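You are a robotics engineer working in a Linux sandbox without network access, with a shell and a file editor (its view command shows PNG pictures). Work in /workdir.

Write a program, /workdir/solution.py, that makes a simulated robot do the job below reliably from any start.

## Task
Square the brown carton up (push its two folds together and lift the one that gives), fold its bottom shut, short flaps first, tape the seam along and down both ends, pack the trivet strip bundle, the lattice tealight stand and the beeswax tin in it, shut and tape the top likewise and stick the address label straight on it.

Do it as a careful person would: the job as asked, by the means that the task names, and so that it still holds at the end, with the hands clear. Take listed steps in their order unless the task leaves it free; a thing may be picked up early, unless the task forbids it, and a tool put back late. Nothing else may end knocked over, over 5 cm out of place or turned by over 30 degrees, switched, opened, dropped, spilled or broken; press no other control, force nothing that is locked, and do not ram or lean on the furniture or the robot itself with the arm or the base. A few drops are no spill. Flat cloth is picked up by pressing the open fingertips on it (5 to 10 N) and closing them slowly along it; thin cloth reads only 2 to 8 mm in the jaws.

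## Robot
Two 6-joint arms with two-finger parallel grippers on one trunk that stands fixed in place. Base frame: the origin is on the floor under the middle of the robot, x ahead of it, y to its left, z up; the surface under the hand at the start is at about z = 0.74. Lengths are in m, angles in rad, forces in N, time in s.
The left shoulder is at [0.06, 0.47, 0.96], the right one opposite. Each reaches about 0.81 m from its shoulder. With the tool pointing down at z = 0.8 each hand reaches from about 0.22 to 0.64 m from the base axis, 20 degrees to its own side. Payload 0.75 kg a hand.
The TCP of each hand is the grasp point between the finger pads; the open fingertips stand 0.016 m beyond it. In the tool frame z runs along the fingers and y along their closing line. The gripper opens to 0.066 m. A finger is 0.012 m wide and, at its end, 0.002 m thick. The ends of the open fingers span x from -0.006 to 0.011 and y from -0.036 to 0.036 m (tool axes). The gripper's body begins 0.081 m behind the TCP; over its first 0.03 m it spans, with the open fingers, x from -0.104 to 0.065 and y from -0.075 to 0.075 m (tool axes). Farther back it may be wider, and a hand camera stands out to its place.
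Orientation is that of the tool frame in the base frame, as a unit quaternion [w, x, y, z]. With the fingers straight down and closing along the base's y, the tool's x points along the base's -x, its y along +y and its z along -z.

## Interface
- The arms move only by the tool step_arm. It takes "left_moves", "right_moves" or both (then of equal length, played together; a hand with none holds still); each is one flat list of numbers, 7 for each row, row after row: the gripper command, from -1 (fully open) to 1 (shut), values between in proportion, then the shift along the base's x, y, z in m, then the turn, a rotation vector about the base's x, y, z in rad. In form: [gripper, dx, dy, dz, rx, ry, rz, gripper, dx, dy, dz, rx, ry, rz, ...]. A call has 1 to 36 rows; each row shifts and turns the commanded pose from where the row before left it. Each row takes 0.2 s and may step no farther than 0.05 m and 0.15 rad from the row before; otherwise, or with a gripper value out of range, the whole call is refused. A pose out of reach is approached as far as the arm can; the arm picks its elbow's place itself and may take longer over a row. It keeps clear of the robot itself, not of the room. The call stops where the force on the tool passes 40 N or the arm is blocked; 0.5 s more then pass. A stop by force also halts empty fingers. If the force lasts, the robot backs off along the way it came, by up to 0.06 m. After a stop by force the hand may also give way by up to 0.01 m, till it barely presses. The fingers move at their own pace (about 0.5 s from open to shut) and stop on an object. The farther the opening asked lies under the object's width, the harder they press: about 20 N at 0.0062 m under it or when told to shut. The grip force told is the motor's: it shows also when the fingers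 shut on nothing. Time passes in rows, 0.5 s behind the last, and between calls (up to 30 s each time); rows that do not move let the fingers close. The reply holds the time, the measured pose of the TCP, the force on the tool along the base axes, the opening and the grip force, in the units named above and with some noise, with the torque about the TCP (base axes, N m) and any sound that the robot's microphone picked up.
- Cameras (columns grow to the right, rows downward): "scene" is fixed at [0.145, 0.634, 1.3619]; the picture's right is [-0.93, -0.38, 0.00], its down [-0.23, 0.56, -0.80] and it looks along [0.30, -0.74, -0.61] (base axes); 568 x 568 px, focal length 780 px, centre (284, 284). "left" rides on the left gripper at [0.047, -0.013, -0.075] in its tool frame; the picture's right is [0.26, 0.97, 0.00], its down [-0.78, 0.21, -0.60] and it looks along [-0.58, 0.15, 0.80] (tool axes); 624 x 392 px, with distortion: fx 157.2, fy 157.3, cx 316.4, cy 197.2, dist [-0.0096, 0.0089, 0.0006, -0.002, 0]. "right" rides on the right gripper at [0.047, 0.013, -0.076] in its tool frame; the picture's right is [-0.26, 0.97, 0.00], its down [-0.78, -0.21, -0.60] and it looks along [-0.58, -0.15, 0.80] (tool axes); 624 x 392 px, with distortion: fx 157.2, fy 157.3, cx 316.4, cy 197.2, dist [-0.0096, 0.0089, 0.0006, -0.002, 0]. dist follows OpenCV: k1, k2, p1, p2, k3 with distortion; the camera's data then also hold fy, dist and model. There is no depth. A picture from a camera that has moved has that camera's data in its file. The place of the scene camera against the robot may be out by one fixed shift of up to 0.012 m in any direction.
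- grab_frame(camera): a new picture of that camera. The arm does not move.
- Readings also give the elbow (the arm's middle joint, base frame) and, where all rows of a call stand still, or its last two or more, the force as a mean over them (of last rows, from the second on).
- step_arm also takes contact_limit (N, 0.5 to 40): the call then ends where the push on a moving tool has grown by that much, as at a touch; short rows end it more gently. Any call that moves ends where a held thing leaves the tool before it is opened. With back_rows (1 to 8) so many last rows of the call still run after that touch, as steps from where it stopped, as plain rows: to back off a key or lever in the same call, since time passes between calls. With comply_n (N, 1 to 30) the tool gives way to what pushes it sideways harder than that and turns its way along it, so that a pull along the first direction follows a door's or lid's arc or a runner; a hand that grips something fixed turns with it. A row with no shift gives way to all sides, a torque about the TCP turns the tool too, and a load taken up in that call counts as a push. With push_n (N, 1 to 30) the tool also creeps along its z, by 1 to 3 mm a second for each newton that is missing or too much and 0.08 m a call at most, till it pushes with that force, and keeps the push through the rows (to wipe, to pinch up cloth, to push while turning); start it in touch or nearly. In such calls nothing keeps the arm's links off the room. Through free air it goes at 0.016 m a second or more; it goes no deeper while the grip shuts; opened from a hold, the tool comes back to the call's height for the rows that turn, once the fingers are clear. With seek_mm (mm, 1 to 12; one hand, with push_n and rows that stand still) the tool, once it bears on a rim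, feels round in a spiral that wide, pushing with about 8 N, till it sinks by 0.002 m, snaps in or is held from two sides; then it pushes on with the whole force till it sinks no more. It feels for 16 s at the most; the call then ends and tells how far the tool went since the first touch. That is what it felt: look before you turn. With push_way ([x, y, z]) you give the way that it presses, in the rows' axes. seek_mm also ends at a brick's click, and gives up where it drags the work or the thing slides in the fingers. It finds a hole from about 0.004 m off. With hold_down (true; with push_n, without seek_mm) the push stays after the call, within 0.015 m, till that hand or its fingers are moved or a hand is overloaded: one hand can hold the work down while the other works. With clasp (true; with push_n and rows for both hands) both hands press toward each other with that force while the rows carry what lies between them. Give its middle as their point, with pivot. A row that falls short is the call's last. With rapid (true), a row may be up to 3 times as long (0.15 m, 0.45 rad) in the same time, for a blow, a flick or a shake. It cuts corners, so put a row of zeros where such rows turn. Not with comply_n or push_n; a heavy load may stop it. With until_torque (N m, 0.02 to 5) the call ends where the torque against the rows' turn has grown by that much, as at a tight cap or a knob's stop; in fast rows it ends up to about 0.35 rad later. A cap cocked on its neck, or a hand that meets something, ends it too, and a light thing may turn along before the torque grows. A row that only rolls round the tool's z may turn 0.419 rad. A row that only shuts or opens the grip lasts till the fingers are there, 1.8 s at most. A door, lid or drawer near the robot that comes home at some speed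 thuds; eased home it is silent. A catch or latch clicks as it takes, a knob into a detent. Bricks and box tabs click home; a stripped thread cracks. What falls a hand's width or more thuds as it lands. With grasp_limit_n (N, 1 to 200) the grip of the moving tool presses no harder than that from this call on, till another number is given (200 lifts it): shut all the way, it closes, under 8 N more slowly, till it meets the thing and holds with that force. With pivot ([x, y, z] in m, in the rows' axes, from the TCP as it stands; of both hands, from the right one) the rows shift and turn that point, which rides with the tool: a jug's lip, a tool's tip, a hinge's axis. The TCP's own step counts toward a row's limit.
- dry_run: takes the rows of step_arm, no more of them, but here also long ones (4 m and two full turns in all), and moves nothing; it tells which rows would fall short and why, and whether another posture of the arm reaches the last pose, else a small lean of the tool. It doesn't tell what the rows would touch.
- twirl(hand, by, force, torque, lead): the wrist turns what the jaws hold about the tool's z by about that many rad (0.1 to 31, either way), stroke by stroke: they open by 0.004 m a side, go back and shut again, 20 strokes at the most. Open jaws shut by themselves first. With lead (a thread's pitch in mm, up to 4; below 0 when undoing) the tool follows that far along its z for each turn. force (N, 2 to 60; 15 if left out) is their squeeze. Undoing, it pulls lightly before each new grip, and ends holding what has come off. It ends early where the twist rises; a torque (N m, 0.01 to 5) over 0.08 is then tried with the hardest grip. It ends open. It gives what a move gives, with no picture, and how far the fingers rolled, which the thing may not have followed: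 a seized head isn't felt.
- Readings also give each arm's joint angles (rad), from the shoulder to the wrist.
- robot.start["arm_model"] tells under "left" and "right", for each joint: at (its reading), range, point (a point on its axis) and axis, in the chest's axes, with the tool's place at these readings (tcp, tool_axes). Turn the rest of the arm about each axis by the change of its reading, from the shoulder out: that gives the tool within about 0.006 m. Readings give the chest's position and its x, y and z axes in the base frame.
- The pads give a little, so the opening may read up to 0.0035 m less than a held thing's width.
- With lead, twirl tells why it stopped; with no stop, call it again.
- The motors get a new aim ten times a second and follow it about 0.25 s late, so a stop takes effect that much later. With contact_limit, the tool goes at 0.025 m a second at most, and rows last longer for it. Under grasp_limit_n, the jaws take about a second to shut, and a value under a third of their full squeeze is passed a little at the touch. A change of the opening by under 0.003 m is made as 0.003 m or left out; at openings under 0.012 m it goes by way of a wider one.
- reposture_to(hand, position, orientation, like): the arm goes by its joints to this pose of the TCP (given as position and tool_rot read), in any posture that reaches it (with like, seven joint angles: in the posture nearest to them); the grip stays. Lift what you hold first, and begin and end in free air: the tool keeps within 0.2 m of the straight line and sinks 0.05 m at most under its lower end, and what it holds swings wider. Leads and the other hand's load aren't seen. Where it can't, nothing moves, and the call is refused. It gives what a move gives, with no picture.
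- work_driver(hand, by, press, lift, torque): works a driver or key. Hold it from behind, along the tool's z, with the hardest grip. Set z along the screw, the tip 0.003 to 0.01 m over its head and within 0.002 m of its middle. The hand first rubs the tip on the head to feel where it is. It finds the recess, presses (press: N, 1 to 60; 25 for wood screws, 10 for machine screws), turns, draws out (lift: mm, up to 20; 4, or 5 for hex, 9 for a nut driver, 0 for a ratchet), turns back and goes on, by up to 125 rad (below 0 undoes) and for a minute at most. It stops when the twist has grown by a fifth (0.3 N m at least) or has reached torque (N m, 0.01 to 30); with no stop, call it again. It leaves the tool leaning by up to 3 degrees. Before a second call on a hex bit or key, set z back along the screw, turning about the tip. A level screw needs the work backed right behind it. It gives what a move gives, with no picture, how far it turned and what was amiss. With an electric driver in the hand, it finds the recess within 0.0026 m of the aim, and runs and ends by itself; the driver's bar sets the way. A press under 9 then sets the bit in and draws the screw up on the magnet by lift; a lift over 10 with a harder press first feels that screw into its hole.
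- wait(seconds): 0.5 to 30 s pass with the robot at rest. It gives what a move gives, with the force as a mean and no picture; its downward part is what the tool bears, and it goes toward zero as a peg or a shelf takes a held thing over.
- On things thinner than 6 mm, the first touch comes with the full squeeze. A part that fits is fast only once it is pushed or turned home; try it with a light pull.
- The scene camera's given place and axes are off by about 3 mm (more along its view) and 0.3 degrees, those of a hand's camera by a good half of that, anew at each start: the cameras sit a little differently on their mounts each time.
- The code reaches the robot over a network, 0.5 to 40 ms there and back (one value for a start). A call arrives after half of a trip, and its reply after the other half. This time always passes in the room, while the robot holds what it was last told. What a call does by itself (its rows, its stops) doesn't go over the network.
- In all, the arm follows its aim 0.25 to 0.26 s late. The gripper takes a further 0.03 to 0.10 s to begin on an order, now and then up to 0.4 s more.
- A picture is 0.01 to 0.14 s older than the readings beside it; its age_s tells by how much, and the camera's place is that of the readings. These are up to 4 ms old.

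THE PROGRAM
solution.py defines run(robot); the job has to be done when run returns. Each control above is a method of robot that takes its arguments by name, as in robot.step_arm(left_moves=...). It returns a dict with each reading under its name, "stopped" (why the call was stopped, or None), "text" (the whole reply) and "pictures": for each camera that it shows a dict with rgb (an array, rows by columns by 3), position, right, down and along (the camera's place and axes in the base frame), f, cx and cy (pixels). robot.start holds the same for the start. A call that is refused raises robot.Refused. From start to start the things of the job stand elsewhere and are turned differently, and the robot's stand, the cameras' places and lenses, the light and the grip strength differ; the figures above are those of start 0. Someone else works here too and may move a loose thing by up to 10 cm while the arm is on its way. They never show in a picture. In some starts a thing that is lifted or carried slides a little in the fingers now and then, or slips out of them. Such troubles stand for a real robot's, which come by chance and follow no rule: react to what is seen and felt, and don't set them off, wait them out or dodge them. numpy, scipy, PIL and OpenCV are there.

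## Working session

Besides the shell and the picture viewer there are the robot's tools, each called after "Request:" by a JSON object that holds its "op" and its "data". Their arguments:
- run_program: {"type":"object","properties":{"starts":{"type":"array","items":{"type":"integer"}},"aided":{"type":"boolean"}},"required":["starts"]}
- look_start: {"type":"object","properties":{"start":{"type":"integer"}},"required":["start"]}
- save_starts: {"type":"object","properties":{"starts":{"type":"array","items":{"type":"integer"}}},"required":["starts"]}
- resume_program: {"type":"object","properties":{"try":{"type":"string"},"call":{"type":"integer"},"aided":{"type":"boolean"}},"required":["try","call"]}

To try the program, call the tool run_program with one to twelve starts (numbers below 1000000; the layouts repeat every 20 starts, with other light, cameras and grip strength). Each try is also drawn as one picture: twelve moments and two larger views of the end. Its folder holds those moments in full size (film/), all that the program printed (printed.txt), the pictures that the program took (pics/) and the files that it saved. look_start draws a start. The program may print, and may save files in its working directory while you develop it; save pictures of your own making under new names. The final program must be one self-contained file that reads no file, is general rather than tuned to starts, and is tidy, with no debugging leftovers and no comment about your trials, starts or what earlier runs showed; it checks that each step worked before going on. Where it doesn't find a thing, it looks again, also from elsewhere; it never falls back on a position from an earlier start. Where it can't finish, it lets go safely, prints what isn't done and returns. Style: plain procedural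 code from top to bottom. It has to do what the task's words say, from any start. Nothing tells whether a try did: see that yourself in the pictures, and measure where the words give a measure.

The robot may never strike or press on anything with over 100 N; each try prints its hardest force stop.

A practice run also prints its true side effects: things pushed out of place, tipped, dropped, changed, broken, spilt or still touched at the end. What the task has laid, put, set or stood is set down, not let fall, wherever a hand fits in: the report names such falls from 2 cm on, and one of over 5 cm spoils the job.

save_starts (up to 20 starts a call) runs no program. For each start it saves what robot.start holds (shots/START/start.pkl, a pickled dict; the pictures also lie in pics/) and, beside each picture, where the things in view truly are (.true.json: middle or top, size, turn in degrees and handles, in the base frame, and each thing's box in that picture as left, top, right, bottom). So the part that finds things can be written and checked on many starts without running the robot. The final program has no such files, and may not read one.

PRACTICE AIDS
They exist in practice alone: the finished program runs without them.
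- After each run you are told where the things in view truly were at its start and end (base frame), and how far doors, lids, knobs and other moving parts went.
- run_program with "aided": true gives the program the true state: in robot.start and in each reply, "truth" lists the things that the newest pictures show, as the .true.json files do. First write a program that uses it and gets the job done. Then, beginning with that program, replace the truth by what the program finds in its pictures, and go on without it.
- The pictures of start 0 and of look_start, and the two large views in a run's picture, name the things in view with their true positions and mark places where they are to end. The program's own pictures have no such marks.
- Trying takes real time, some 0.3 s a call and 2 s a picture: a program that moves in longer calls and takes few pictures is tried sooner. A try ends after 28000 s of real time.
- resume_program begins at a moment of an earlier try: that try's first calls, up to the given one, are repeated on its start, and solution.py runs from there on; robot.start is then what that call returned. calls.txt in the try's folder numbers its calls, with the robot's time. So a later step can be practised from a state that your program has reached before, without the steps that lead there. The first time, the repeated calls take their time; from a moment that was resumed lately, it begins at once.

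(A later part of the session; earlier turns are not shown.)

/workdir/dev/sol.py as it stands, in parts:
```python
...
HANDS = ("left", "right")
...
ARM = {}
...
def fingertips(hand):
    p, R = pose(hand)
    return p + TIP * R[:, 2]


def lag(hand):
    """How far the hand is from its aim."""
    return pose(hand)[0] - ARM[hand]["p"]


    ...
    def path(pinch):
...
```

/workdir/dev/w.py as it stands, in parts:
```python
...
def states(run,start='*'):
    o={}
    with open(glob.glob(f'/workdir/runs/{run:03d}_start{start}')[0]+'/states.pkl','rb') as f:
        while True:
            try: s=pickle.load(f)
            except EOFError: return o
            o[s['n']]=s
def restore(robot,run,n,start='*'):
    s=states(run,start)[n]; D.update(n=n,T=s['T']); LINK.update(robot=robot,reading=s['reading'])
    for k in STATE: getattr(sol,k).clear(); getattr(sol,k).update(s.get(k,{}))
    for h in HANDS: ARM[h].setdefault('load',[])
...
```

```bash
cd /workdir; dev/s; cat dev/w.py
```

```text
087_start25 17 marks; last: roll_over call 305 t 615.1
     STOP 318 step_arm None ["left hand out of reach, approached as far as the arm can: row 2 (row 2: the arm would meet the robot's body; short by 0.004 m and 0.0 rad)"]
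    Trying again, as a move was cut short (no room).
     RETRY at call 318 [('roll_over', 1505), ('go', 324), ('play', 314), ('follow', 288), ('send', 265)]
    look_from_above n=333 (0.359 -0.172 0.814) yaw -90 c 89 f 1 0 0 0 90 90 90 90 | err 36 -4 21 a 89.5 c 0
    Stopped, as the carton is not to be seen where it should be. Not done: turn the carton over, pack the goods, fold the top shut, tape the top, stick the label on.
     RETRY at call 333 [('turn_over', 2144), ('insist', 2109), ('look_from_above', 1015), ('look', 1005)]
087_start32 45 marks; last: stick_label call 934 t 1788.4
    Trying again, as the fingers slid off the fold.
     RETRY at call 81 [('open_folds', 1465)]
    Trying again, as the tape gun is not in the hand as it should be.
     RETRY at call 234 [('tape_half', 1847), ('take_gun', 1745), ('measure_gun', 1711)]
    Trying again, as the tape gun is not in the hand as it should be.
     RETRY at call 692 [('tape_half', 1847), ('take_gun', 1745), ('measure_gun', 1711)]
    Trying again, as the tape gun is not in the hand as it should be.
     RETRY at call 800 [('tape_half', 1847), ('take_gun', 1745), ('measure_gun', 1711)]
    Trying again, as the tape gun is not in the hand as it should be.
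     RETRY at call 829 [('tape_half', 1847), ('take_gun', 1745), ('measure_gun', 1711)]
087_start43 38 marks; last: stick_label call 807 t 1589.0
    Trying again, as the fingers slid off the fold.
     RETRY at call 84 [('open_folds', 1465)]
087_start46 12 marks; last: turn_carton call 218 t 467.2
     STOP 249 step_arm stopped in row 2 (right hand): the held thing left the tool; the commanded pose is now the measured one []
    Trying again, as a move was cut short (stopped in row 2 (right hand): the held thing left the tool; the commanded pose is now the measured one).
     RETRY at call 249 [('tape_half', 1852), ('tape_down', 1822), ('go', 324), ('play', 314), ('follow', 288), ('send', 265)]
    Trying again, as the gun is lost.
     RETRY at call 298 [('tape_half', 1847), ('take_gun', 1735), ('search_for', 1156)]
    Trying again, as the gun is lost.
     RETRY at call 348 [('tape_half', 1847), ('take_gun', 1735), ('search_for', 1156)]
    Stopped, as the gun is lost. Not done: tape the bottom, turn the carton over, pack the goods, fold the top shut, tape the top, stick the label on.
     RETRY at call 398 [('tape_seam', 2137), ('insist', 2110), ('tape_half', 1847), ('take_gun', 1735), ('search_for', 1156)]
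087_start47 41 marks; last: carry:stand -> False call 539 t 1066.3
    turn_carton n=176 (0.306 -0.167 0.861) yaw 180 c 90 f 1 1 -0 0 -1 92 -0 90 | err 4 -1 -0 a 0.5 c -1 f5=85 f7=84
    approach n=180 (0.307 -0.171 0.861) yaw -178 c 90 f 2 1 0 0 -2 92 -1 89 | err 2 -1 -0 a 0.7 c -0 f5=85 f7=84
     put right tin from [0.289 0.093 0.763] to [ 0.275 -0.13 0.781] LOST
    MARK search_for:tin call 437 t 905.6
    Trying again, as the stand cannot be brought into the carton.
     RETRY at call 503 [('pack', 1960)]
    Trying again, as the stand cannot be brought into the carton.
     RETRY at call 515 [('pack', 1960)]
    Trying again, as the stand cannot be brought into the carton.
     RETRY at call 527 [('pack', 1960)]
    Stopped, as the stand cannot be brought into the carton. Not done: pack the goods, fold the top shut, tape the top, stick the label on.
     RETRY at call 539 [('fill', 2151), ('insist', 2110), ('pack', 1960)]
087_start50 30 marks; last: unsplay call 568 t 1107.3
     STOP 575 step_arm stopped in row 9 (left hand): the force on the tool passed its limit at 41 N (the readings are from after the stop); the commanded pose is now the measured one []
    Trying again, as a move was cut short (stopped in row 9 (left hand): the force on the tool passed its limit at 41 N (the readings are from after the stop); the commanded pose is now the measured one).
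     RETRY at call 575 [('crease_short_flaps', 1595), ('play', 314), ('follow', 288), ('send', 265)]
     STOP 596 step_arm stopped in row 8 (left hand): the force on the tool passed its limit at 40 N (the readings are from after the stop); the commanded pose is now the measured one []
    Trying again, as a move was cut short (stopped in row 8 (left hand): the force on the tool passed its limit at 40 N (the readings are from after the stop); the commanded pose is now the measured one).
     RETRY at call 596 [('crease_short_flaps', 1595), ('play', 314), ('follow', 288), ('send', 265)]
     STOP 615 step_arm stopped in row 9 (left hand): the force on the tool passed its limit at 40 N (the readings are from after the stop); the commanded pose is now the measured one []
    Trying again, as a move was cut short (stopped in row 9 (left hand): the force on the tool passed its limit at 40 N (the readings are from after the stop); the commanded pose is now the measured one).
     RETRY at call 615 [('crease_short_flaps', 1595), ('play', 314), ('follow', 288), ('send', 265)]
     STOP 634 step_arm stopped in row 10 (left hand): the force on the tool passed its limit at 40 N (the readings are from after the stop); the commanded pose is now the measured one []
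    Stopped, as a move was cut short (stopped in row 10 (left hand): the force on the tool passed its limit at 40 N (the readings are from after the stop); the commanded pose is now the measured one). Not done: fold the top shut, tape
     RETRY at call 634 [('fold_shut', 2125), ('insist', 2110), ('crease_short_flaps', 1595), ('play', 314), ('follow', 288), ('send', 265)]
"""dev wrapper around sol.py: counts calls, keeps truth, saves/restores state"""
import sys, pickle, glob, os, traceback, time
sys.path.insert(0,'/workdir/dev')
import numpy as np
import sol
from sol import *
import box
np.set_printoptions(precision=4,suppress=True,linewidth=170)
D={'n':0,'T':{},'new':{},'pics':[]}
STATE=[k for k in ('ARM','BELIEF','THING','SITE','GUN') if hasattr(sol,k)]
_call=sol.call; _take=sol.take
def dcall(name,**kw):
    D['n']+=1; r=_call(name,**kw)
    if name=='grab_frame' and r.get('truth') is not None: D['new']={t['name']:t for t in r['truth']}; D['T'].update(D['new'])
    if r.get('heard') and D.get('loud',1): print('      heard',D['n'],r['heard'])
    if r.get('stopped') or 'out of reach' in r.get('text','') or 'would meet' in r.get('text',''): print('   STOP',D['n'],name,r.get('stopped'),[l[:160] for l in r['text'].split('\n') if 'reach' in l or 'meet' in l])
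    snap(); return r
def dtake(name):
    p=_take(name); p['truth']=D['new']; p['n']=D['n']; return p
sol.call=call=dcall; sol.take=take=dtake
def snap():
    if D.get('dry'): return
    with open('states.pkl','ab') as f: pickle.dump(dict(n=D['n'],T=D['T'],reading={k:v for k,v in LINK['reading'].items() if k not in('pictures','truth','arm_model')},**{k:getattr(sol,k) for k in STATE}),f)
def states(run,start='*'):
    o={}
    with open(glob.glob(f'/workdir/runs/{run:03d}_start{start}')[0]+'/states.pkl','rb') as f:
        while True:
            try: s=pickle.load(f)
            except EOFError: return o
            o[s['n']]=s
def restore(robot,run,n,start='*'):
    s=states(run,start)[n]; D.update(n=n,T=s['T']); LINK.update(robot=robot,reading=s['reading'])
    for k in STATE: getattr(sol,k).clear(); getattr(sol,k).update(s.get(k,{}))
    for h in HANDS: ARM[h].setdefault('load',[])
def mark(name): snap(); print('MARK',name,'call',D['n'],'t',LINK['reading']['time_s'])
def slim(p): return {k:v for k,v in p.items() if k not in('light','warmth','card','red','yellow','wood','vivid','white','clear')}
def guard(f):
    def run(robot):
        try: f(robot)
        except Exception as e:
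            print('ABORT',repr(e)[:200],[(t.name,t.lineno) for t in traceback.extract_tb(e.__traceback__)][1:])
        if not D.get('dry'): snap(); print('.\n'*3+' '*3000)
    return run
NAMES={'trivet':'trivet strip bundle','stand':'lattice tealight stand','tin':'beeswax tin','label':'address label','gun':'red tape gun'}
def true_place(name,T=None):
    t=(T or D['T'])[NAMES[name]]; c=np.array(t['handles'][0] if name=='gun' else t['centre']); return c+D.get('off',NIL),t['yaw']+(90 if name=='label' else 0)
PERIOD={'trivet':180,'stand':90,'tin':1,'label':180,'gun':360}
def to_robot(p,R=None):
    Q,t=D['T'].get('frame',(np.eye(3),NIL)); return Q@p+t if R is None else (Q@p+t,Q@R)
def true_place(name,T=None):
    t=(T or D['T'])[NAMES[name]]; c=np.array(t['handles'][0] if name=='gun' else t['centre']); return to_robot(c),t['yaw']+(90 if name=='label' else 0)+heading(D['T'].get('frame',(np.eye(3),))[0][:,0])
def align():
    D['T'].pop('frame',None); N=[n for n in NAMES if NAMES[n] in D['T']]
    a=level(np.array([true_place(n)[0] for n in N]+[box.state(D['T'])[0]]*3)); b=level(np.array([THING[n][0] for n in N]+[carton()[0]]*3)); A,B=a-a.mean(0),b-b.mean(0)
    Q=about(Z,np.degrees(np.arctan2(np.cross(A,B)[:,2].sum(),(A*B).sum()))); D['T']['frame']=Q,b.mean(0)-Q@a.mean(0)
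    print('align',(D['T']['frame'][1]*1000).round(),round(heading(Q[:,0]),1),'worst',np.abs(A@Q.T-B).max().round(4))
FL=[f'{n} {e} flap' for e in('top','bottom') for n in box.WALLS]
def truth(T=None):
    p,R,th,ang=box.state(T or D['T']); return (*to_robot(p,R),th,np.array([ang.get(k,np.nan) for k in FL]))
def compare(tag,T):
    p,R,c,f=carton(); s='%s n=%d (%.3f %.3f %.3f) yaw %.0f c %.0f f %s'%(tag,D['n'],*p,heading(R[:,0]),c,' '.join('%.0f'%a for a in f))
    try:
        q,Q,th,g=truth(T); e=(p-q)*1000; a=np.degrees(np.linalg.norm(turn_between(R,Q))); s+=' | err %.0f %.0f %.0f a %.1f c %.0f'%(*e,a,c-th)+''.join(' f%d=%.0f'%(i,g[i]) for i in range(8) if abs(f[i]-g[i])>5)
    except Exception as e: s+=' | no truth'
    print(s)
_look=sol.look
def dlook(*cams,**kw):
    if D.get('dry'): return [0,0]
    B={k:v.copy() for k,v in BELIEF.items()}; got=[]; tk=sol.take; sol.take=lambda c:(got.append(tk(c)),got[-1])[1]
    try: return _look(*cams,**kw)
    finally:
        sol.take=tk; T={}
        for p in got: T.update(p['truth'])
        tag=sys._getframe(1).f_code.co_name
        with open('looks.pkl','ab') as f: pickle.dump(dict(tag=tag,n=D['n'],B=B,kw=kw,pics=[slim(p) for p in got],T=T,frame=D['T'].get('frame')),f)
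        if D.get('loud',1): compare(tag,T)
        snap()
sol.look=look=dlook
def true_gun(T):
    g=T['red tape gun']; p,R=pose('right'); h,c=[R.T@(to_robot(np.array(v))-p) for v in (g['handles'][0],g['centre'])]
    ax=unit((c-h)*[1,0,1]); tw=np.arctan2((c-h)[1],np.hypot((c-h)[0],(c-h)[2]))-np.arctan2(.018,.093); G=rotation(tw*np.cross(ax,Y))@np.column_stack([ax,Y,np.cross(ax,Y)])
    return h,G,np.degrees(np.arctan2(ax[0],ax[2])),np.degrees(tw)
def tell_gun(tag,cams=('right',)):
    if D.get('dry'): return
    pics=[take(c) for c in cams]; T={}
    for q in pics: T.update(q['truth'])
    with open('guns.pkl','ab') as f: pickle.dump(dict(tag=tag,n=D['n'],B={k:v.copy() for k,v in BELIEF.items()},pics=[slim(p) for p in pics],T=T,frame=D['T'].get('frame')),f)
    if 'red tape gun' not in T: print(tag,'no gun'); return
    h,G,a,tw=true_gun(T); p,R=pose('right'); r=p+R@(h+G@ROLLER); s='%s n=%d h %s swing %.1f twist %.1f'%(tag,D['n'],(h*1000).round(),a,tw)
    try:
        q,Q,th,g=truth(T); u=outward(Q,'right'); d=r-q-LID*Z; s+=' roller %.0f %.0f %.0f'%(1000*(d@u),1000*(d@np.cross(Z,u)),1000*d[2])+' carton %s tilt %.1f'%(((q-carton()[0])*1000).round(),np.degrees(np.arccos(abs(Q[2,2]))))
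    except Exception: pass
    print(s,'e',[((pose(k)[0]-ARM[k]['p'])*1000).round() for k in HANDS]); return h,G
_measure=sol.measure_gun
def dmeasure(first=False):
    if D.get('dry'): return
    got=[]; tk=sol.take; sol.take=lambda c:(got.append(tk(c)),got[-1])[1]; before=GUN['state']
    try: _measure(first)
    finally:
        sol.take=tk; T=got[0]['truth']; snap()
        with open('guns.pkl','ab') as f: pickle.dump(dict(tag='m',n=D['n'],before=before,first=first,B={k:v.copy() for k,v in BELIEF.items()},pics=[slim(got[0])],T=T,frame=D['T'].get('frame')),f)
        if 'red tape gun' in T:
            h,G,a,tw=true_gun(T); q,Q=in_hand(GUN['state']); e=(q+Q@ROLLER-h-G@ROLLER)*1000
            if D.get('loud',1) or np.abs(e).max()>7: print('gun n=%d h %s swing %.0f twist %.0f err %s'%(D['n'],(h*1000).round(),a,tw,e.round()))
sol.measure_gun=measure_gun=dmeasure
def marked(name):
    f=getattr(sol,name)
    def g(*a,**k):
        r=f(*a,**k)
        if name=='find_everything' and not D.get('dry'): D['T0']=dict(D['T']); align()
        if not D.get('dry'): mark(name+(':'+a[0] if a and isinstance(a[0],str) else '')+(' -> %s'%r if isinstance(r,bool) else ''))
        return r
    g.__name__=name; setattr(sol,name,g); globals()[name]=g
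for _n in 'find_everything make_room drag open_folds roll_over start_short_flaps crease_short_flaps turn_carton crease_long_flaps tape_half splay carry search_for unsplay peel_label stick_label'.split(): marked(_n)
_pp=sol.pick_and_put
def dpp(hand,name,path,target):
    r=_pp(hand,name,path,target)
    if not D.get('dry'): print('   put',hand,name,'from',path[1][0].round(3),'to',path[-1][0].round(3),'ok' if r else 'LOST')
    return r
sol.pick_and_put=dpp
sol.STEPS=tuple((a,getattr(sol,b.__name__)) for a,b in sol.STEPS)

def dprint(*a,**k):
    print(*a,**k)
    if a and isinstance(a[0],str) and a[0].startswith(('Trying again','Stopped')):
        print('   RETRY at call',D['n'],[(t.name,t.lineno) for t in traceback.extract_tb(sys.exc_info()[2]) if t.filename.endswith('sol.py')][1:])
sol.print=dprint
```

```bash
cd /workdir; f(){ grep -v '^[ .]*$' runs/087_start$1/printed.txt | sed 's/array//g; s/np.float64//g; s/np.int64//g; s/[(),]//g; s/\. / /g; s/\.\]/]/g; s/  */ /g; s/\[ /[/g' | cut -c1-170; }; f 46 | grep -v ' long\| short\| arc\| height\| fold ' | sed -n 1,60p; grep -n '' runs/087_start46/calls.txt | sed -n 236,252p | cut -c1-250
```

```text
align [10 -1 0] 0.5 worst 0.0018
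MARK find_everything call 28 t 55.6
 put left tin from [0.348 0.011 0.762] to [0.422 0.041 0.762] ok
MARK carry:tin -> True call 48 t 110.1
 put right stand from [0.525 -0.022 0.78 ] to [0.522 0.004 0.78 ] ok
MARK carry:stand -> True call 71 t 144.2
MARK make_room call 71 t 144.2
drag n=74 0.419 -0.255 0.746 yaw -68 c 2 f 0 0 -0 0 0 0 0 -0 | err 0 0 -1 a 0.3 c 0
drag n=80 0.328 -0.196 0.745 yaw -68 c 2 f 0 0 -0 0 0 0 0 -0 | err -1 -1 -1 a 0.2 c 0
drag n=83 0.330 -0.195 0.745 yaw -68 c 2 f -0 0 0 0 0 0 0 -0 | err 1 1 -1 a 0.6 c 0
drag n=90 0.337 -0.194 0.746 yaw -85 c 2 f 0 0 -0 -0 0 0 0 -0 | err -1 -1 -1 a 0.5 c 0
drag n=93 0.340 -0.194 0.745 yaw -85 c 2 f -0 0 -0 0 0 0 -0 -0 | err 2 -0 -1 a 0.6 c 0
drag n=100 0.330 -0.192 0.746 yaw -88 c 2 f -0 0 0 0 0 0 -0 -0 | err 2 0 -1 a 0.5 c 0
MARK drag call 100 t 198.5
open_folds n=103 0.333 -0.191 0.745 yaw -88 c 2 f -0 0 0 0 1 0 -0 -0 | err 5 1 -2 a 0.6 c 0
open_folds n=126 0.328 -0.114 0.813 yaw -90 c 88 f -0 1 -0 2 1 -1 0 -1 | err 3 -0 -1 a 0.7 c 0
MARK open_folds call 126 t 243.7
roll_over n=134 0.328 -0.115 0.816 yaw -90 c 87 f -0 1 1 2 1 -1 2 -0 | err 3 -1 2 a 0.5 c -0
 felt {'left': 0.0003888178229424621 'right': 0.000847533849886492}
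 held ['left' [1 1 -3] 'right' [-2 1 1]]
roll_over n=147 0.320 -0.170 0.862 yaw -91 c 92 f -0 1 1 2 1 -3 0 -1 | err 1 1 0 a 0.7 c 1
MARK roll_over call 147 t 283.2
approach n=154 0.321 -0.171 0.861 yaw -90 c 91 f 2 -0 1 -0 1 -1 0 0 | err 1 -0 -1 a 0.4 c -0
MARK start_short_flaps call 160 t 315.1
approach n=164 0.326 -0.173 0.861 yaw -89 c 89 f 2 0 2 1 0 49 1 45 | err 2 -0 0 a 0.2 c 0
crease_short_flaps n=173 0.324 -0.173 0.861 yaw -89 c 88 f 1 1 1 -0 -0 85 0 84 | err 2 -1 -0 a 0.4 c -0
MARK crease_short_flaps call 173 t 366.7
approach n=177 0.325 -0.174 0.861 yaw -89 c 88 f 1 1 1 -0 -0 85 1 85 | err 2 -1 -0 a 0.3 c -0
turn_carton n=186 0.317 -0.169 0.861 yaw -178 c 91 f 2 3 0 -0 -0 85 1 85 | err 2 -0 0 a 0.5 c -1
MARK turn_carton call 186 t 392.2
approach n=190 0.318 -0.176 0.861 yaw -174 c 90 f 2 3 0 -0 -0 85 1 85 | err 1 -1 -1 a 0.4 c 0
MARK crease_long_flaps call 207 t 443.3
approach n=211 0.321 -0.175 0.861 yaw -175 c 90 f 2 2 0 0 53 88 52 89 | err 1 1 -0 a 0.4 c 0
turn_carton n=218 0.322 -0.167 0.861 yaw 92 c 89 f 1 2 0 -0 53 88 52 89 | err 2 0 -1 a 0.2 c -0
MARK turn_carton call 218 t 467.2
gun n=227 h [-9 2 15] swing -6 twist -1 err [-5 -3 -1]
hold_flaps n=232 0.320 -0.168 0.861 yaw 92 c 89 f 1 2 0 -0 52 87 52 88 | err 1 -1 -1 a 0.4 c 0
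hold_flaps n=237 0.323 -0.168 0.860 yaw 92 c 89 f 1 2 0 -0 90 90 90 90 | err 2 -0 -1 a 0.2 c 0
gun n=239 h [-7 0 15] swing -5 twist -1 err [-4 0 -2]
 heard 241 rip
 heard 243 rip rip rip
gun n=248 h [-9 1 18] swing -6 twist -1 err [-3 -2 -5]
 heard 249 snap
 STOP 249 step_arm stopped in row 2 right hand: the held thing left the tool; the commanded pose is now the measured one []
 RETRY at call 249 ['tape_half' 1852 'tape_down' 1822 'go' 324 'play' 314 'follow' 288 'send' 265]
look_from_above n=260 0.322 -0.161 0.861 yaw 92 c 89 f 1 1 1 0 90 90 90 90 | err 1 -1 -0 a 0.2 c 0
Trying again as the gun is lost.
 RETRY at call 298 ['tape_half' 1847 'take_gun' 1735 'search_for' 1156]
look_from_above n=310 0.322 -0.161 0.861 yaw 92 c 90 f 2 1 0 1 90 90 90 90 | err 1 -1 -0 a 0.3 c 0
Trying again as the gun is lost.
 RETRY at call 348 ['tape_half' 1847 'take_gun' 1735 'search_for' 1156]
look_from_above n=360 0.322 -0.161 0.861 yaw 92 c 90 f 2 1 0 1 89 89 90 90 | err 1 -1 -0 a 0.2 c 0
 RETRY at call 398 ['tape_seam' 2137 'insist' 2110 'tape_half' 1847 'take_gun' 1735 'search_for' 1156]
236:236 503.5 s step_arm
237:237 503.5 s grab_frame
238:238 506.6 s step_arm
239:239 506.6 s grab_frame
240:240 508.1 s step_arm
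241:241 509.2 s step_arm
242:242 510.3 s step_arm
243:243 516.7 s step_arm
244:244 518.6 s step_arm
245:245 519.6 s step_arm
246:246 521.3 s step_arm
247:247 523.0 s step_arm
248:248 523.1 s grab_frame
249:249 525.3 s step_arm
250:250 526.8 s step_arm
251:251 528.0 s step_arm
252:252 529.5 s step_arm
```

View /workdir/runs/087_start46/film.png

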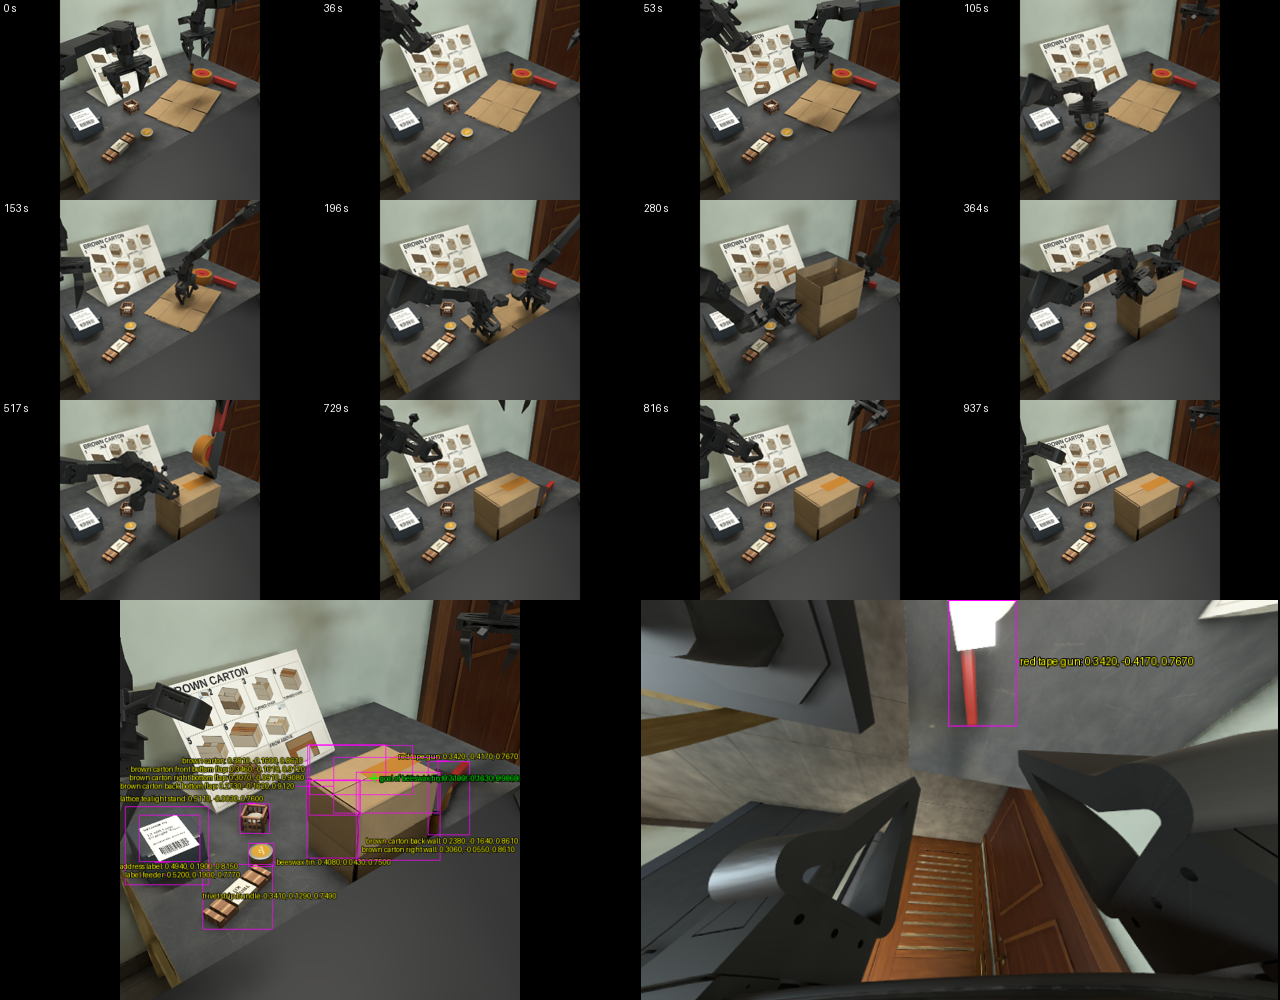

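```bash
cd /workdir; grep -h "heard" runs/087_start43/printed.txt | head -40; ls runs/087_start46 runs/087_start46/pics | head -40; cat > /tmp/a.py <<'E'
import sys; sys.path.insert(0,'/workdir/dev')
from w import *
S=states(87,46)
for n in range(244,253):
    r=S[n]['reading']; print(n,r['time_s'],r['right_finger_gap'],r['right_grip_force'],r['right_force'],r['right_moment'],np.round(r['right_position'],3), r.get('stopped'))
print(S[249]['reading']['text'])
print(S[260]['T']['red tape gun'])
print(S[28]['T']['red tape gun'])
E
python3 /tmp/a.py
```

```text
      heard 251 rip
      heard 253 rip, rip, rip
      heard 262 rip
      heard 267 rip
      heard 270 rip, rip
      heard 272 snap
      heard 331 rip
      heard 333 rip, rip, rip
      heard 341 rip
      heard 342 rip
      heard 344 rip
      heard 346 rip
      heard 349 rip, rip
      heard 351 snap
      heard 664 rip
      heard 666 rip, rip, rip
      heard 674 rip
      heard 675 rip
      heard 679 rip
      heard 682 rip, rip
      heard 684 snap
      heard 742 rip
      heard 744 rip, rip, rip
      heard 752 rip
      heard 753 rip
      heard 758 rip
      heard 761 rip, rip
      heard 763 snap
runs/087_start46:
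calls.txt
film
film.png
guns.pkl
looks.pkl
pics
printed.txt
solution.py
states.pkl

runs/087_start46/pics:
000_left.json
000_left.png
000_right.json
000_right.png
000_scene.json
000_scene.png
004_left.json
004_left.png
006_left.json
006_left.png
009_left.json
009_left.png
011_left.json
011_left.png
014_left.json
014_left.png
015_scene.json
015_scene.png
019_right.json
019_right.png
023_right.json
023_right.png
026_right.json
026_right.png
029_right.json
029_right.png
031_right.json
031_right.png
244 518.6 0.0218 33.4 [7.3, 2.1, 1.6] [-0.36, 0.01, -0.13] [ 0.315 -0.37   1.178] None
245 519.6 0.0218 32.8 [7.3, 0.9, 1.3] [-0.35, 0.03, -0.11] [ 0.314 -0.37   1.179] None
246 521.3 0.0218 33.1 [1.8, 0.0, -1.4] [-0.7, 0.09, -0.13] [ 0.322 -0.502  1.106] None
247 523.0 0.0218 33.2 [-5.0, 4.9, -2.9] [-0.8, 0.1, -0.09] [ 0.333 -0.563  0.959] None
248 523.0 0.0218 33.2 [-5.0, 4.9, -2.9] [-0.8, 0.1, -0.09] [ 0.333 -0.563  0.959] None
249 525.3 0.0 24.2 [0.5, 0.1, -0.2] [0.12, 0.0, 0.0] [ 0.333 -0.549  0.957] stopped in row 2 (right hand): the held thing left the tool; the commanded pose is now the measured one
250 526.8 0.0 24.0 [0.6, 0.5, -0.1] [0.1, -0.06, 0.01] [ 0.333 -0.549  0.957] None
251 528.0 0.0 24.5 [0.1, -0.2, -0.1] [0.13, -0.04, 0.03] [ 0.333 -0.549  0.957] None
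252 529.5 0.0 24.4 [0.3, -0.4, 0.0] [0.08, -0.04, 0.03] [ 0.333 -0.549  0.957] None
time_s: 525.3
left_position: [0.3061, -0.0328, 0.8856]
left_tool_rot: [0.276, 0.657, -0.653, 0.257]
left_force: [-1.0, -0.2, 1.5]
left_moment: [0.04, -0.07, 0.08]
left_finger_gap: 0.0538
left_grip_force: 0.1
left_joint angles: [0.967, 0.489, 0.0, 1.681, 0.99, 0.522, 1.772]
left_elbow: [0.1702, 0.3109, 1.1968]
right_position: [0.333, -0.5494, 0.957]
right_tool_rot: [0.0, -0.092, 0.688, 0.72]
right_force: [0.5, 0.1, -0.2]
right_moment: [0.12, 0.0, 0.0]
right_finger_gap: 0.0
right_grip_force: 24.2
right_joint angles: [-0.747, 0.579, 0.0, 1.859, 0.845, 2.126, -1.199]
right_elbow: [0.2169, -0.615, 1.1781]
left joints allow a turn about the tool's z of: [4.712, -1.222]
right joints allow a turn about the tool's z of: [4.189, -1.745]
chest position: [0.0002, 0.0, 0.96]
chest axes: [[1.0, 0.0, 0.0], [0.0, 1.0, 0.0], [0.0, 0.0, 1.0]]
heard: snap
stopped in row 2 (right hand): the held thing left the tool; the commanded pose is now the measured one
{'name': 'red tape gun', 'centre': [0.342, -0.417, 0.767], 'size': [0.307, 0.125, 0.058], 'yaw': 108.0, 'tilt': 176, 'foot_top_z': [0.727, 0.808], 'handles': [[0.354, -0.511, 0.761]]}
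{'name': 'red tape gun', 'centre': [0.476, -0.491, 0.769], 'size': [0.307, 0.125, 0.058], 'yaw': 13.0, 'tilt': 0, 'foot_top_z': [0.74, 0.798], 'handles': [[0.389, -0.529, 0.769]]}
```

```bash
cd /workdir; grep -l "left the tool" runs/*/printed.txt | head -30; grep -h "left the tool" runs/*/printed.txt | cut -c1-120 | head -20
```

```text
runs/079_start35/printed.txt
runs/087_start46/printed.txt
   STOP 460 step_arm stopped in row 5 (left hand): the held thing left the tool; the commanded pose is now the measured 
   STOP 526 step_arm stopped in row 5 (left hand): the held thing left the tool; the commanded pose is now the measured 
   STOP 249 step_arm stopped in row 2 (right hand): the held thing left the tool; the commanded pose is now the measured
Trying again, as a move was cut short (stopped in row 2 (right hand): the held thing left the tool; the commanded pose i
```

```bash
cd /workdir; cat > dev/f <<'E'
#!/bin/bash
# dev/f RUN START : compact printed.txt
grep -v '^[ .]*$' /workdir/runs/$(printf %03d $1)_start$2/printed.txt | sed 's/array//g; s/np.float64//g; s/np.int64//g; s/[(),]//g; s/\. / /g; s/\.\]/]/g; s/  */ /g; s/\[ /[/g' | cut -c1-170
E
chmod +x dev/f; for s in 32 43 46 47 50 25; do echo == $s; dev/f 87 $s | grep '^ height\|^ fold\|slid\|open_folds n'; done; dev/f 87 32 | grep 'gun\|tape '; grep -c LOST runs/*/printed.txt | grep -v ':0'
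```

```text
== 32
open_folds n=60 0.313 -0.174 0.746 yaw -100 c 2 f 0 0 -0 -0 -0 0 0 -0 | err -3 1 -0 a 0.7 c 0
 height ['left' 4.8 'right' 7.8]
 height ['left' 5.3 'right' 3.1]
 height ['left' 5.2 'right' 7.3]
 height ['left' 6.0 'right' 4.6]
 height ['left' 5.5 'right' 7.9]
 height ['left' 5.3 'right' 4.0]
 height ['left' 4.0 'right' 8.6]
 fold 10 ['left' 5.2 0.5 'right' 5.3 0.4]
 fold 14 ['left' 11.4 29.8 'right' 20.7 -11.9]
Trying again as the fingers slid off the fold.
open_folds n=106 0.313 -0.166 0.746 yaw -99 c 2 f 1 0 -1 -1 -1 1 -0 -1 | err -3 1 -0 a 0.6 c 0
 height ['left' 0.2 'right' 6.6]
 fold 10 ['left' 0.2 -3.2 'right' 6.7 -2.9]
 fold 14 ['left' 0.6 -1.4 'right' 18.9 -2.5]
open_folds n=129 0.326 -0.087 0.813 yaw -97 c 88 f 1 -1 -1 -1 -1 2 -1 0 | err -2 -1 -1 a 0.7 c -0
== 43
open_folds n=73 0.323 -0.213 0.746 yaw -88 c 2 f 0 0 -0 -0 0 0 1 -0 | err -2 -0 -1 a 0.3 c 0
 height ['left' 7.5 'right' 7.3]
 height ['left' 7.8 'right' 6.4]
 fold 10 ['left' 14.3 12.4 'right' 8.0 -11.0]
 fold 14 ['left' 17.9 17.9 'right' 19.0 -18.0]
Trying again as the fingers slid off the fold.
open_folds n=107 0.322 -0.211 0.745 yaw -89 c 2 f 1 0 -1 -1 -0 1 1 -1 | err -1 -1 -1 a 0.4 c 0
 height ['left' -0.0 'right' 9.0]
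 height ['left' 0.0 'right' 6.0]
 fold 10 ['left' 0.2 1.2 'right' 6.6 4.0]
 fold 14 ['left' 0.1 1.3 'right' 21.0 2.8]
open_folds n=131 0.322 -0.131 0.812 yaw -91 c 87 f 1 -1 -1 -1 -0 2 1 1 | err -1 -1 -1 a 0.4 c 0
== 46
open_folds n=103 0.333 -0.191 0.745 yaw -88 c 2 f -0 0 0 0 1 0 -0 -0 | err 5 1 -2 a 0.6 c 0
 height ['left' 0.2 'right' 4.5]
 height ['left' 0.2 'right' 5.2]
 fold 10 ['left' 0.4 -3.5 'right' 5.4 -1.1]
 fold 14 ['left' 0.4 -3.5 'right' 18.6 -1.7]
open_folds n=126 0.328 -0.114 0.813 yaw -90 c 88 f -0 1 -0 2 1 -1 0 -1 | err 3 -0 -1 a 0.7 c 0
== 47
open_folds n=84 0.332 -0.248 0.745 yaw -88 c 2 f -0 0 1 1 1 0 -0 -0 | err 5 -0 -1 a 0.7 c 0
 height ['left' 0.1 'right' 4.7]
 height ['left' 0.2 'right' 6.7]
 fold 10 ['left' 0.2 -2.3 'right' 7.8 2.1]
 fold 14 ['left' 0.8 -2.1 'right' 19.8 1.2]
open_folds n=110 0.335 -0.167 0.813 yaw -90 c 88 f -0 0 -0 1 1 -1 -0 -1 | err 3 -1 -0 a 0.7 c 0
== 50
open_folds n=82 0.325 -0.128 0.745 yaw 87 c 2 f -0 0 -0 -0 0 0 -0 -0 | err -3 1 -1 a 0.4 c 0
 height ['left' 10.7 'right' 1.5]
 height ['left' 6.9 'right' 1.0]
 height ['left' 5.4 'right' 0.9]
 fold 10 ['left' 6.0 3.5 'right' 1.0 1.7]
 fold 14 ['left' 16.2 2.7 'right' 1.4 1.7]
open_folds n=109 0.323 -0.186 0.813 yaw 90 c 88 f -0 1 -0 1 0 -1 0 -1 | err -1 1 -1 a 0.6 c -0
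== 25
open_folds n=43 0.321 -0.255 0.746 yaw -90 c 2 f -0 0 0 0 0 0 -0 0 | err 1 -0 -1 a 0.2 c 0
 height ['left' -0.3 'right' 6.0]
 fold 10 ['left' 0.4 -1.2 'right' 6.5 0.5]
 fold 14 ['left' 0.8 -0.7 'right' 17.4 -0.2]
open_folds n=66 0.317 -0.182 0.814 yaw -91 c 87 f -0 1 -0 1 0 -1 -0 -1 | err 0 -1 1 a 0.4 c -0
gun n=234 h [-8 -0 17] swing -11 twist -1 err [60 6 5]
Trying again as the tape gun is not in the hand as it should be.
 RETRY at call 234 ['tape_half' 1847 'take_gun' 1745 'measure_gun' 1711]
gun n=263 h [-8 -1 18] swing -10 twist -1 err [-5 1 1]
gun n=274 h [-7 -1 18] swing -10 twist -1 err [-5 -2 -3]
gun n=283 h [-8 0 20] swing -11 twist -1 err [0 -2 -4]
gun n=288 h [-8 0 19] swing -11 twist -5 err [1 -1 -4]
gun n=293 h [-7 0 19] swing -11 twist -7 err [1 -1 -4]
 tape [0.82 0.78 0.76 0.74 0.69 0.68 0.64 0.59 0.53]
gun n=339 h [-9 -0 19] swing -10 twist -1 err [-2 2 1]
gun n=354 h [-8 0 19] swing -10 twist -1 err [-5 0 -2]
gun n=363 h [-9 1 20] swing -10 twist -2 err [1 -1 -4]
gun n=367 h [-9 0 19] swing -10 twist -6 err [-1 0 -4]
gun n=372 h [-9 0 19] swing -11 twist -7 err [-0 -1 -4]
 tape [0.77 0.76 0.73 0.7 0.67 0.67 0.64 0.56 0.55]
gun n=692 h [-8 -1 16] swing -12 twist -1 err [63 4 5]
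Trying again as the tape gun is not in the hand as it should be.
 RETRY at call 692 ['tape_half' 1847 'take_gun' 1745 'measure_gun' 1711]
gun n=721 h [-9 -0 17] swing -11 twist -1 err [-3 2 2]
gun n=732 h [-8 0 18] swing -11 twist -1 err [-3 1 -0]
gun n=741 h [-9 1 18] swing -11 twist -2 err [0 1 -3]
gun n=747 h [-9 0 18] swing -11 twist -4 err [2 -1 -4]
gun n=752 h [-8 -0 17] swing -11 twist -7 err [1 -1 -4]
 tape [0.75 0.71 0.64 0.58 0.47 0.42 0.56 0.49 0.48]
gun n=800 h [-9 -0 18] swing -11 twist -0 err [61 1 3]
Trying again as the tape gun is not in the hand as it should be.
 RETRY at call 800 ['tape_half' 1847 'take_gun' 1745 'measure_gun' 1711]
gun n=829 h [-9 -0 17] swing -12 twist -0 err [63 1 3]
Trying again as the tape gun is not in the hand as it should be.
 RETRY at call 829 ['tape_half' 1847 'take_gun' 1745 'measure_gun' 1711]
gun n=857 h [-9 -0 17] swing -10 twist -0 err [-2 2 2]
gun n=869 h [-9 1 17] swing -9 twist -1 err [-3 0 -1]
gun n=879 h [-10 1 19] swing -10 twist -1 err [0 0 -4]
gun n=885 h [-9 0 18] swing -10 twist -5 err [1 -1 -4]
gun n=890 h [-9 0 18] swing -10 twist -7 err [2 1 -3]
 tape [0.74 0.73 0.66 0.58 0.5 0.44 0.54 0.51 0.42]
runs/085_start47/printed.txt:1
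runs/086_start32/printed.txt:1
runs/087_start47/printed.txt:1
```

```bash
cd /workdir; cat > /tmp/a.py <<'E'
import sys; sys.path.insert(0,'/workdir/dev')
from w import *
def show(run,start,ns,hands=HANDS):
    S=states(run,start)
    for n in ns:
        if n not in S: continue
        restore(None,run,n,start); r=S[n]['reading']
        print(n,'%.1f'%r['time_s'],*['%s tip %s lag %s push %s F %s bias %s|'%(h[0],(fingertips(h)*1000).round().astype(int),(lag(h)*1000).round().astype(int),ARM[h]['push'].round().astype(int),np.round(r[h+'_force']).astype(int),(ARM[h]['bias'][:3]*1000).round().astype(int)) for h in hands])
if __name__=='__main__':
    show(int(sys.argv[1]),sys.argv[2],range(int(sys.argv[3]),int(sys.argv[4])+1),sys.argv[5:] or HANDS)
E
cp /tmp/a.py dev/sh.py; python3 dev/sh.py 87 43 72 84; python3 dev/sh.py 87 43 106 116 left;  python3 dev/sh.py 87 32 60 68 left
```

```text
72 166.6 l tip [314   3 869] lag [ 1  2 -1] push [0 0 0] F [2 0 3] bias [ 7 -1 -7]| r tip [ 331 -433  874] lag [-2 -4  4] push [0 0 0] F [2 0 3] bias [  5  10 -12]|
73 166.6 l tip [314   3 869] lag [1 2 0] push [0 0 0] F [2 0 3] bias [ 7 -1 -7]| r tip [ 331 -433  874] lag [-2 -4  4] push [0 0 0] F [2 0 3] bias [  5  10 -12]|
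74 170.2 l tip [315 -15 749] lag [ 0  5 -3] push [0 0 0] F [-3  5  5] bias [ 7 -1 -7]| r tip [ 330 -406  753] lag [-1  0  2] push [0 0 0] F [-1 -1  3] bias [  5  10 -12]|
75 171.1 l tip [316 -18 750] lag [ 0  2 -2] push [0 0 0] F [ 4 -5 -5] bias [  7  -5 -10]| r tip [ 330 -405  750] lag [-1  0 -2] push [0 0 0] F [-4  0  3] bias [  6  19 -16]|
76 171.8 l tip [314 -17 749] lag [-1  3 -3] push [0 0 0] F [ 2 -3 -5] bias [  7 -11  -7]| r tip [ 330 -405  751] lag [-1  0 -1] push [0 0 0] F [ 5 -1 -6] bias [  6  15 -15]|
77 172.6 l tip [315 -19 754] lag [0 1 1] push [0 0 0] F [ 4 -6 -6] bias [  7 -17  -3]| r tip [ 330 -406  752] lag [-1  0  0] push [0 0 0] F [ 5 -2 -5] bias [  6  10 -13]|
78 173.9 l tip [317 -21 742] lag [1 2 4] push [ 0  0 -2] F [-4  6  6] bias [  7 -17  -3]| r tip [ 328 -402  739] lag [-2  1  2] push [ 0  0 -2] F [-7 -1 12] bias [  6  10 -13]|
79 174.9 l tip [316 -19 744] lag [0 3 1] push [ 0  0 -1] F [ 5 -5 -6] bias [  7 -17  -3]| r tip [ 329 -401  746] lag [-2  1  1] push [0 0 0] F [ 4 -1 -6] bias [  6  10 -13]|
80 176.2 l tip [314 -38 749] lag [-2 -1  6] push [ 0 -2 -1] F [-3 10  6] bias [  7 -17  -3]| r tip [ 330 -387  746] lag [-1 -1  2] push [0 2 0] F [ 4 -5 -4] bias [  6  10 -13]|
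81 177.8 l tip [317 -18 746] lag [2 4 3] push [ 0  0 -1] F [ 4 -5 -5] bias [  7 -17  -3]| r tip [ 330 -403  745] lag [ 0 -1  1] push [0 0 0] F [-4  2  4] bias [  6  10 -13]|
82 179.2 l tip [315 -37 749] lag [-1  0  7] push [ 0 -2 -1] F [-4  6  3] bias [  7 -17  -3]| r tip [ 329 -385  745] lag [-1  2  2] push [0 2 0] F [ 3 -3 -6] bias [  6  10 -13]|
83 180.1 l tip [306 -50 756] lag [-10 -13  13] push [  0 -10  -1] F [-2  5  1] bias [  7 -17  -3]| r tip [ 324 -376  747] lag [-5 11  3] push [ 0 10  0] F [ 4 -1 -3] bias [  6  10 -13]|
84 181.8 l tip [303 -56 759] lag [-13 -19  16] push [  1 -14  -1] F [-1  4  1] bias [  7 -17  -3]| r tip [ 317 -369  758] lag [-12  17   2] push [-1 14  0] F [ 3  0 -6] bias [  6  10 -13]|
106 226.3 l tip [314   5 871] lag [-2  2  1] push [0 0 0] F [ 1 -1  3] bias [ -1 -17 -11]|
107 226.3 l tip [314   5 871] lag [-2  2  1] push [0 0 0] F [ 1 -1  3] bias [ -1 -17 -11]|
108 230.0 l tip [318 -17 752] lag [-1  1  0] push [0 0 0] F [-2  5  4] bias [ -1 -17 -11]|
109 230.8 l tip [318 -17 753] lag [-1  0  1] push [0 0 0] F [-3  5  4] bias [  0 -15 -14]|
110 231.9 l tip [320 -22 742] lag [ 1 -1  4] push [ 0  0 -2] F [-6 14 16] bias [  0 -15 -14]|
111 232.9 l tip [319 -21 742] lag [ 0 -1 -1] push [ 0  0 -1] F [ 6 -6 -3] bias [  0 -15 -14]|
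112 234.2 l tip [319 -36 742] lag [ 0 -1 -1] push [ 0 -2 -1] F [-5 14  7] bias [  0 -15 -14]|
113 235.6 l tip [317 -22 742] lag [-1 -2 -1] push [ 0  0 -1] F [ 3 -7 -3] bias [  0 -15 -14]|
114 236.9 l tip [319 -35 742] lag [ 0 -1 -1] push [ 0 -2 -1] F [-5 12  7] bias [  0 -15 -14]|
115 237.9 l tip [320 -36 742] lag [ 1 -1 -1] push [  0 -10  -1] F [-5 21  8] bias [  0 -15 -14]|
116 239.6 l tip [321 -36 742] lag [ 2 -1 -1] push [  0 -14  -1] F [-5 24  3] bias [  0 -15 -14]|
60 127.5 l tip [349  39 866] lag [ 0  2 -4] push [0 0 0] F [-4  4  3] bias [  2   4 -12]|
61 131.2 l tip [344  18 748] lag [-2  2 -4] push [0 0 0] F [-3  5  3] bias [  2   4 -12]|
62 132.0 l tip [344  18 748] lag [-2  2 -4] push [0 0 0] F [ 4 -3 -6] bias [  1  -4 -18]|
63 132.9 l tip [344  16 754] lag [-2  0  3] push [0 0 0] F [ 4 -5 -6] bias [  1 -14 -13]|
64 133.7 l tip [344  16 755] lag [-2  0  3] push [0 0 0] F [-3  4  2] bias [  1 -10 -14]|
65 134.8 l tip [343  16 739] lag [-2  3  2] push [ 0  0 -2] F [-4  5  5] bias [  1 -10 -14]|
66 135.8 l tip [343  16 739] lag [-3  1 -1] push [ 0  0 -1] F [ 5 -5 -6] bias [  1 -10 -14]|
67 137.4 l tip [341   0 744] lag [-2  0  4] push [ 0 -2 -1] F [-6  8  3] bias [  1 -10 -14]|
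68 139.0 l tip [343  18 739] lag [-3  4  0] push [ 0  0 -1] F [ 3 -5 -6] bias [  1 -10 -14]|
```

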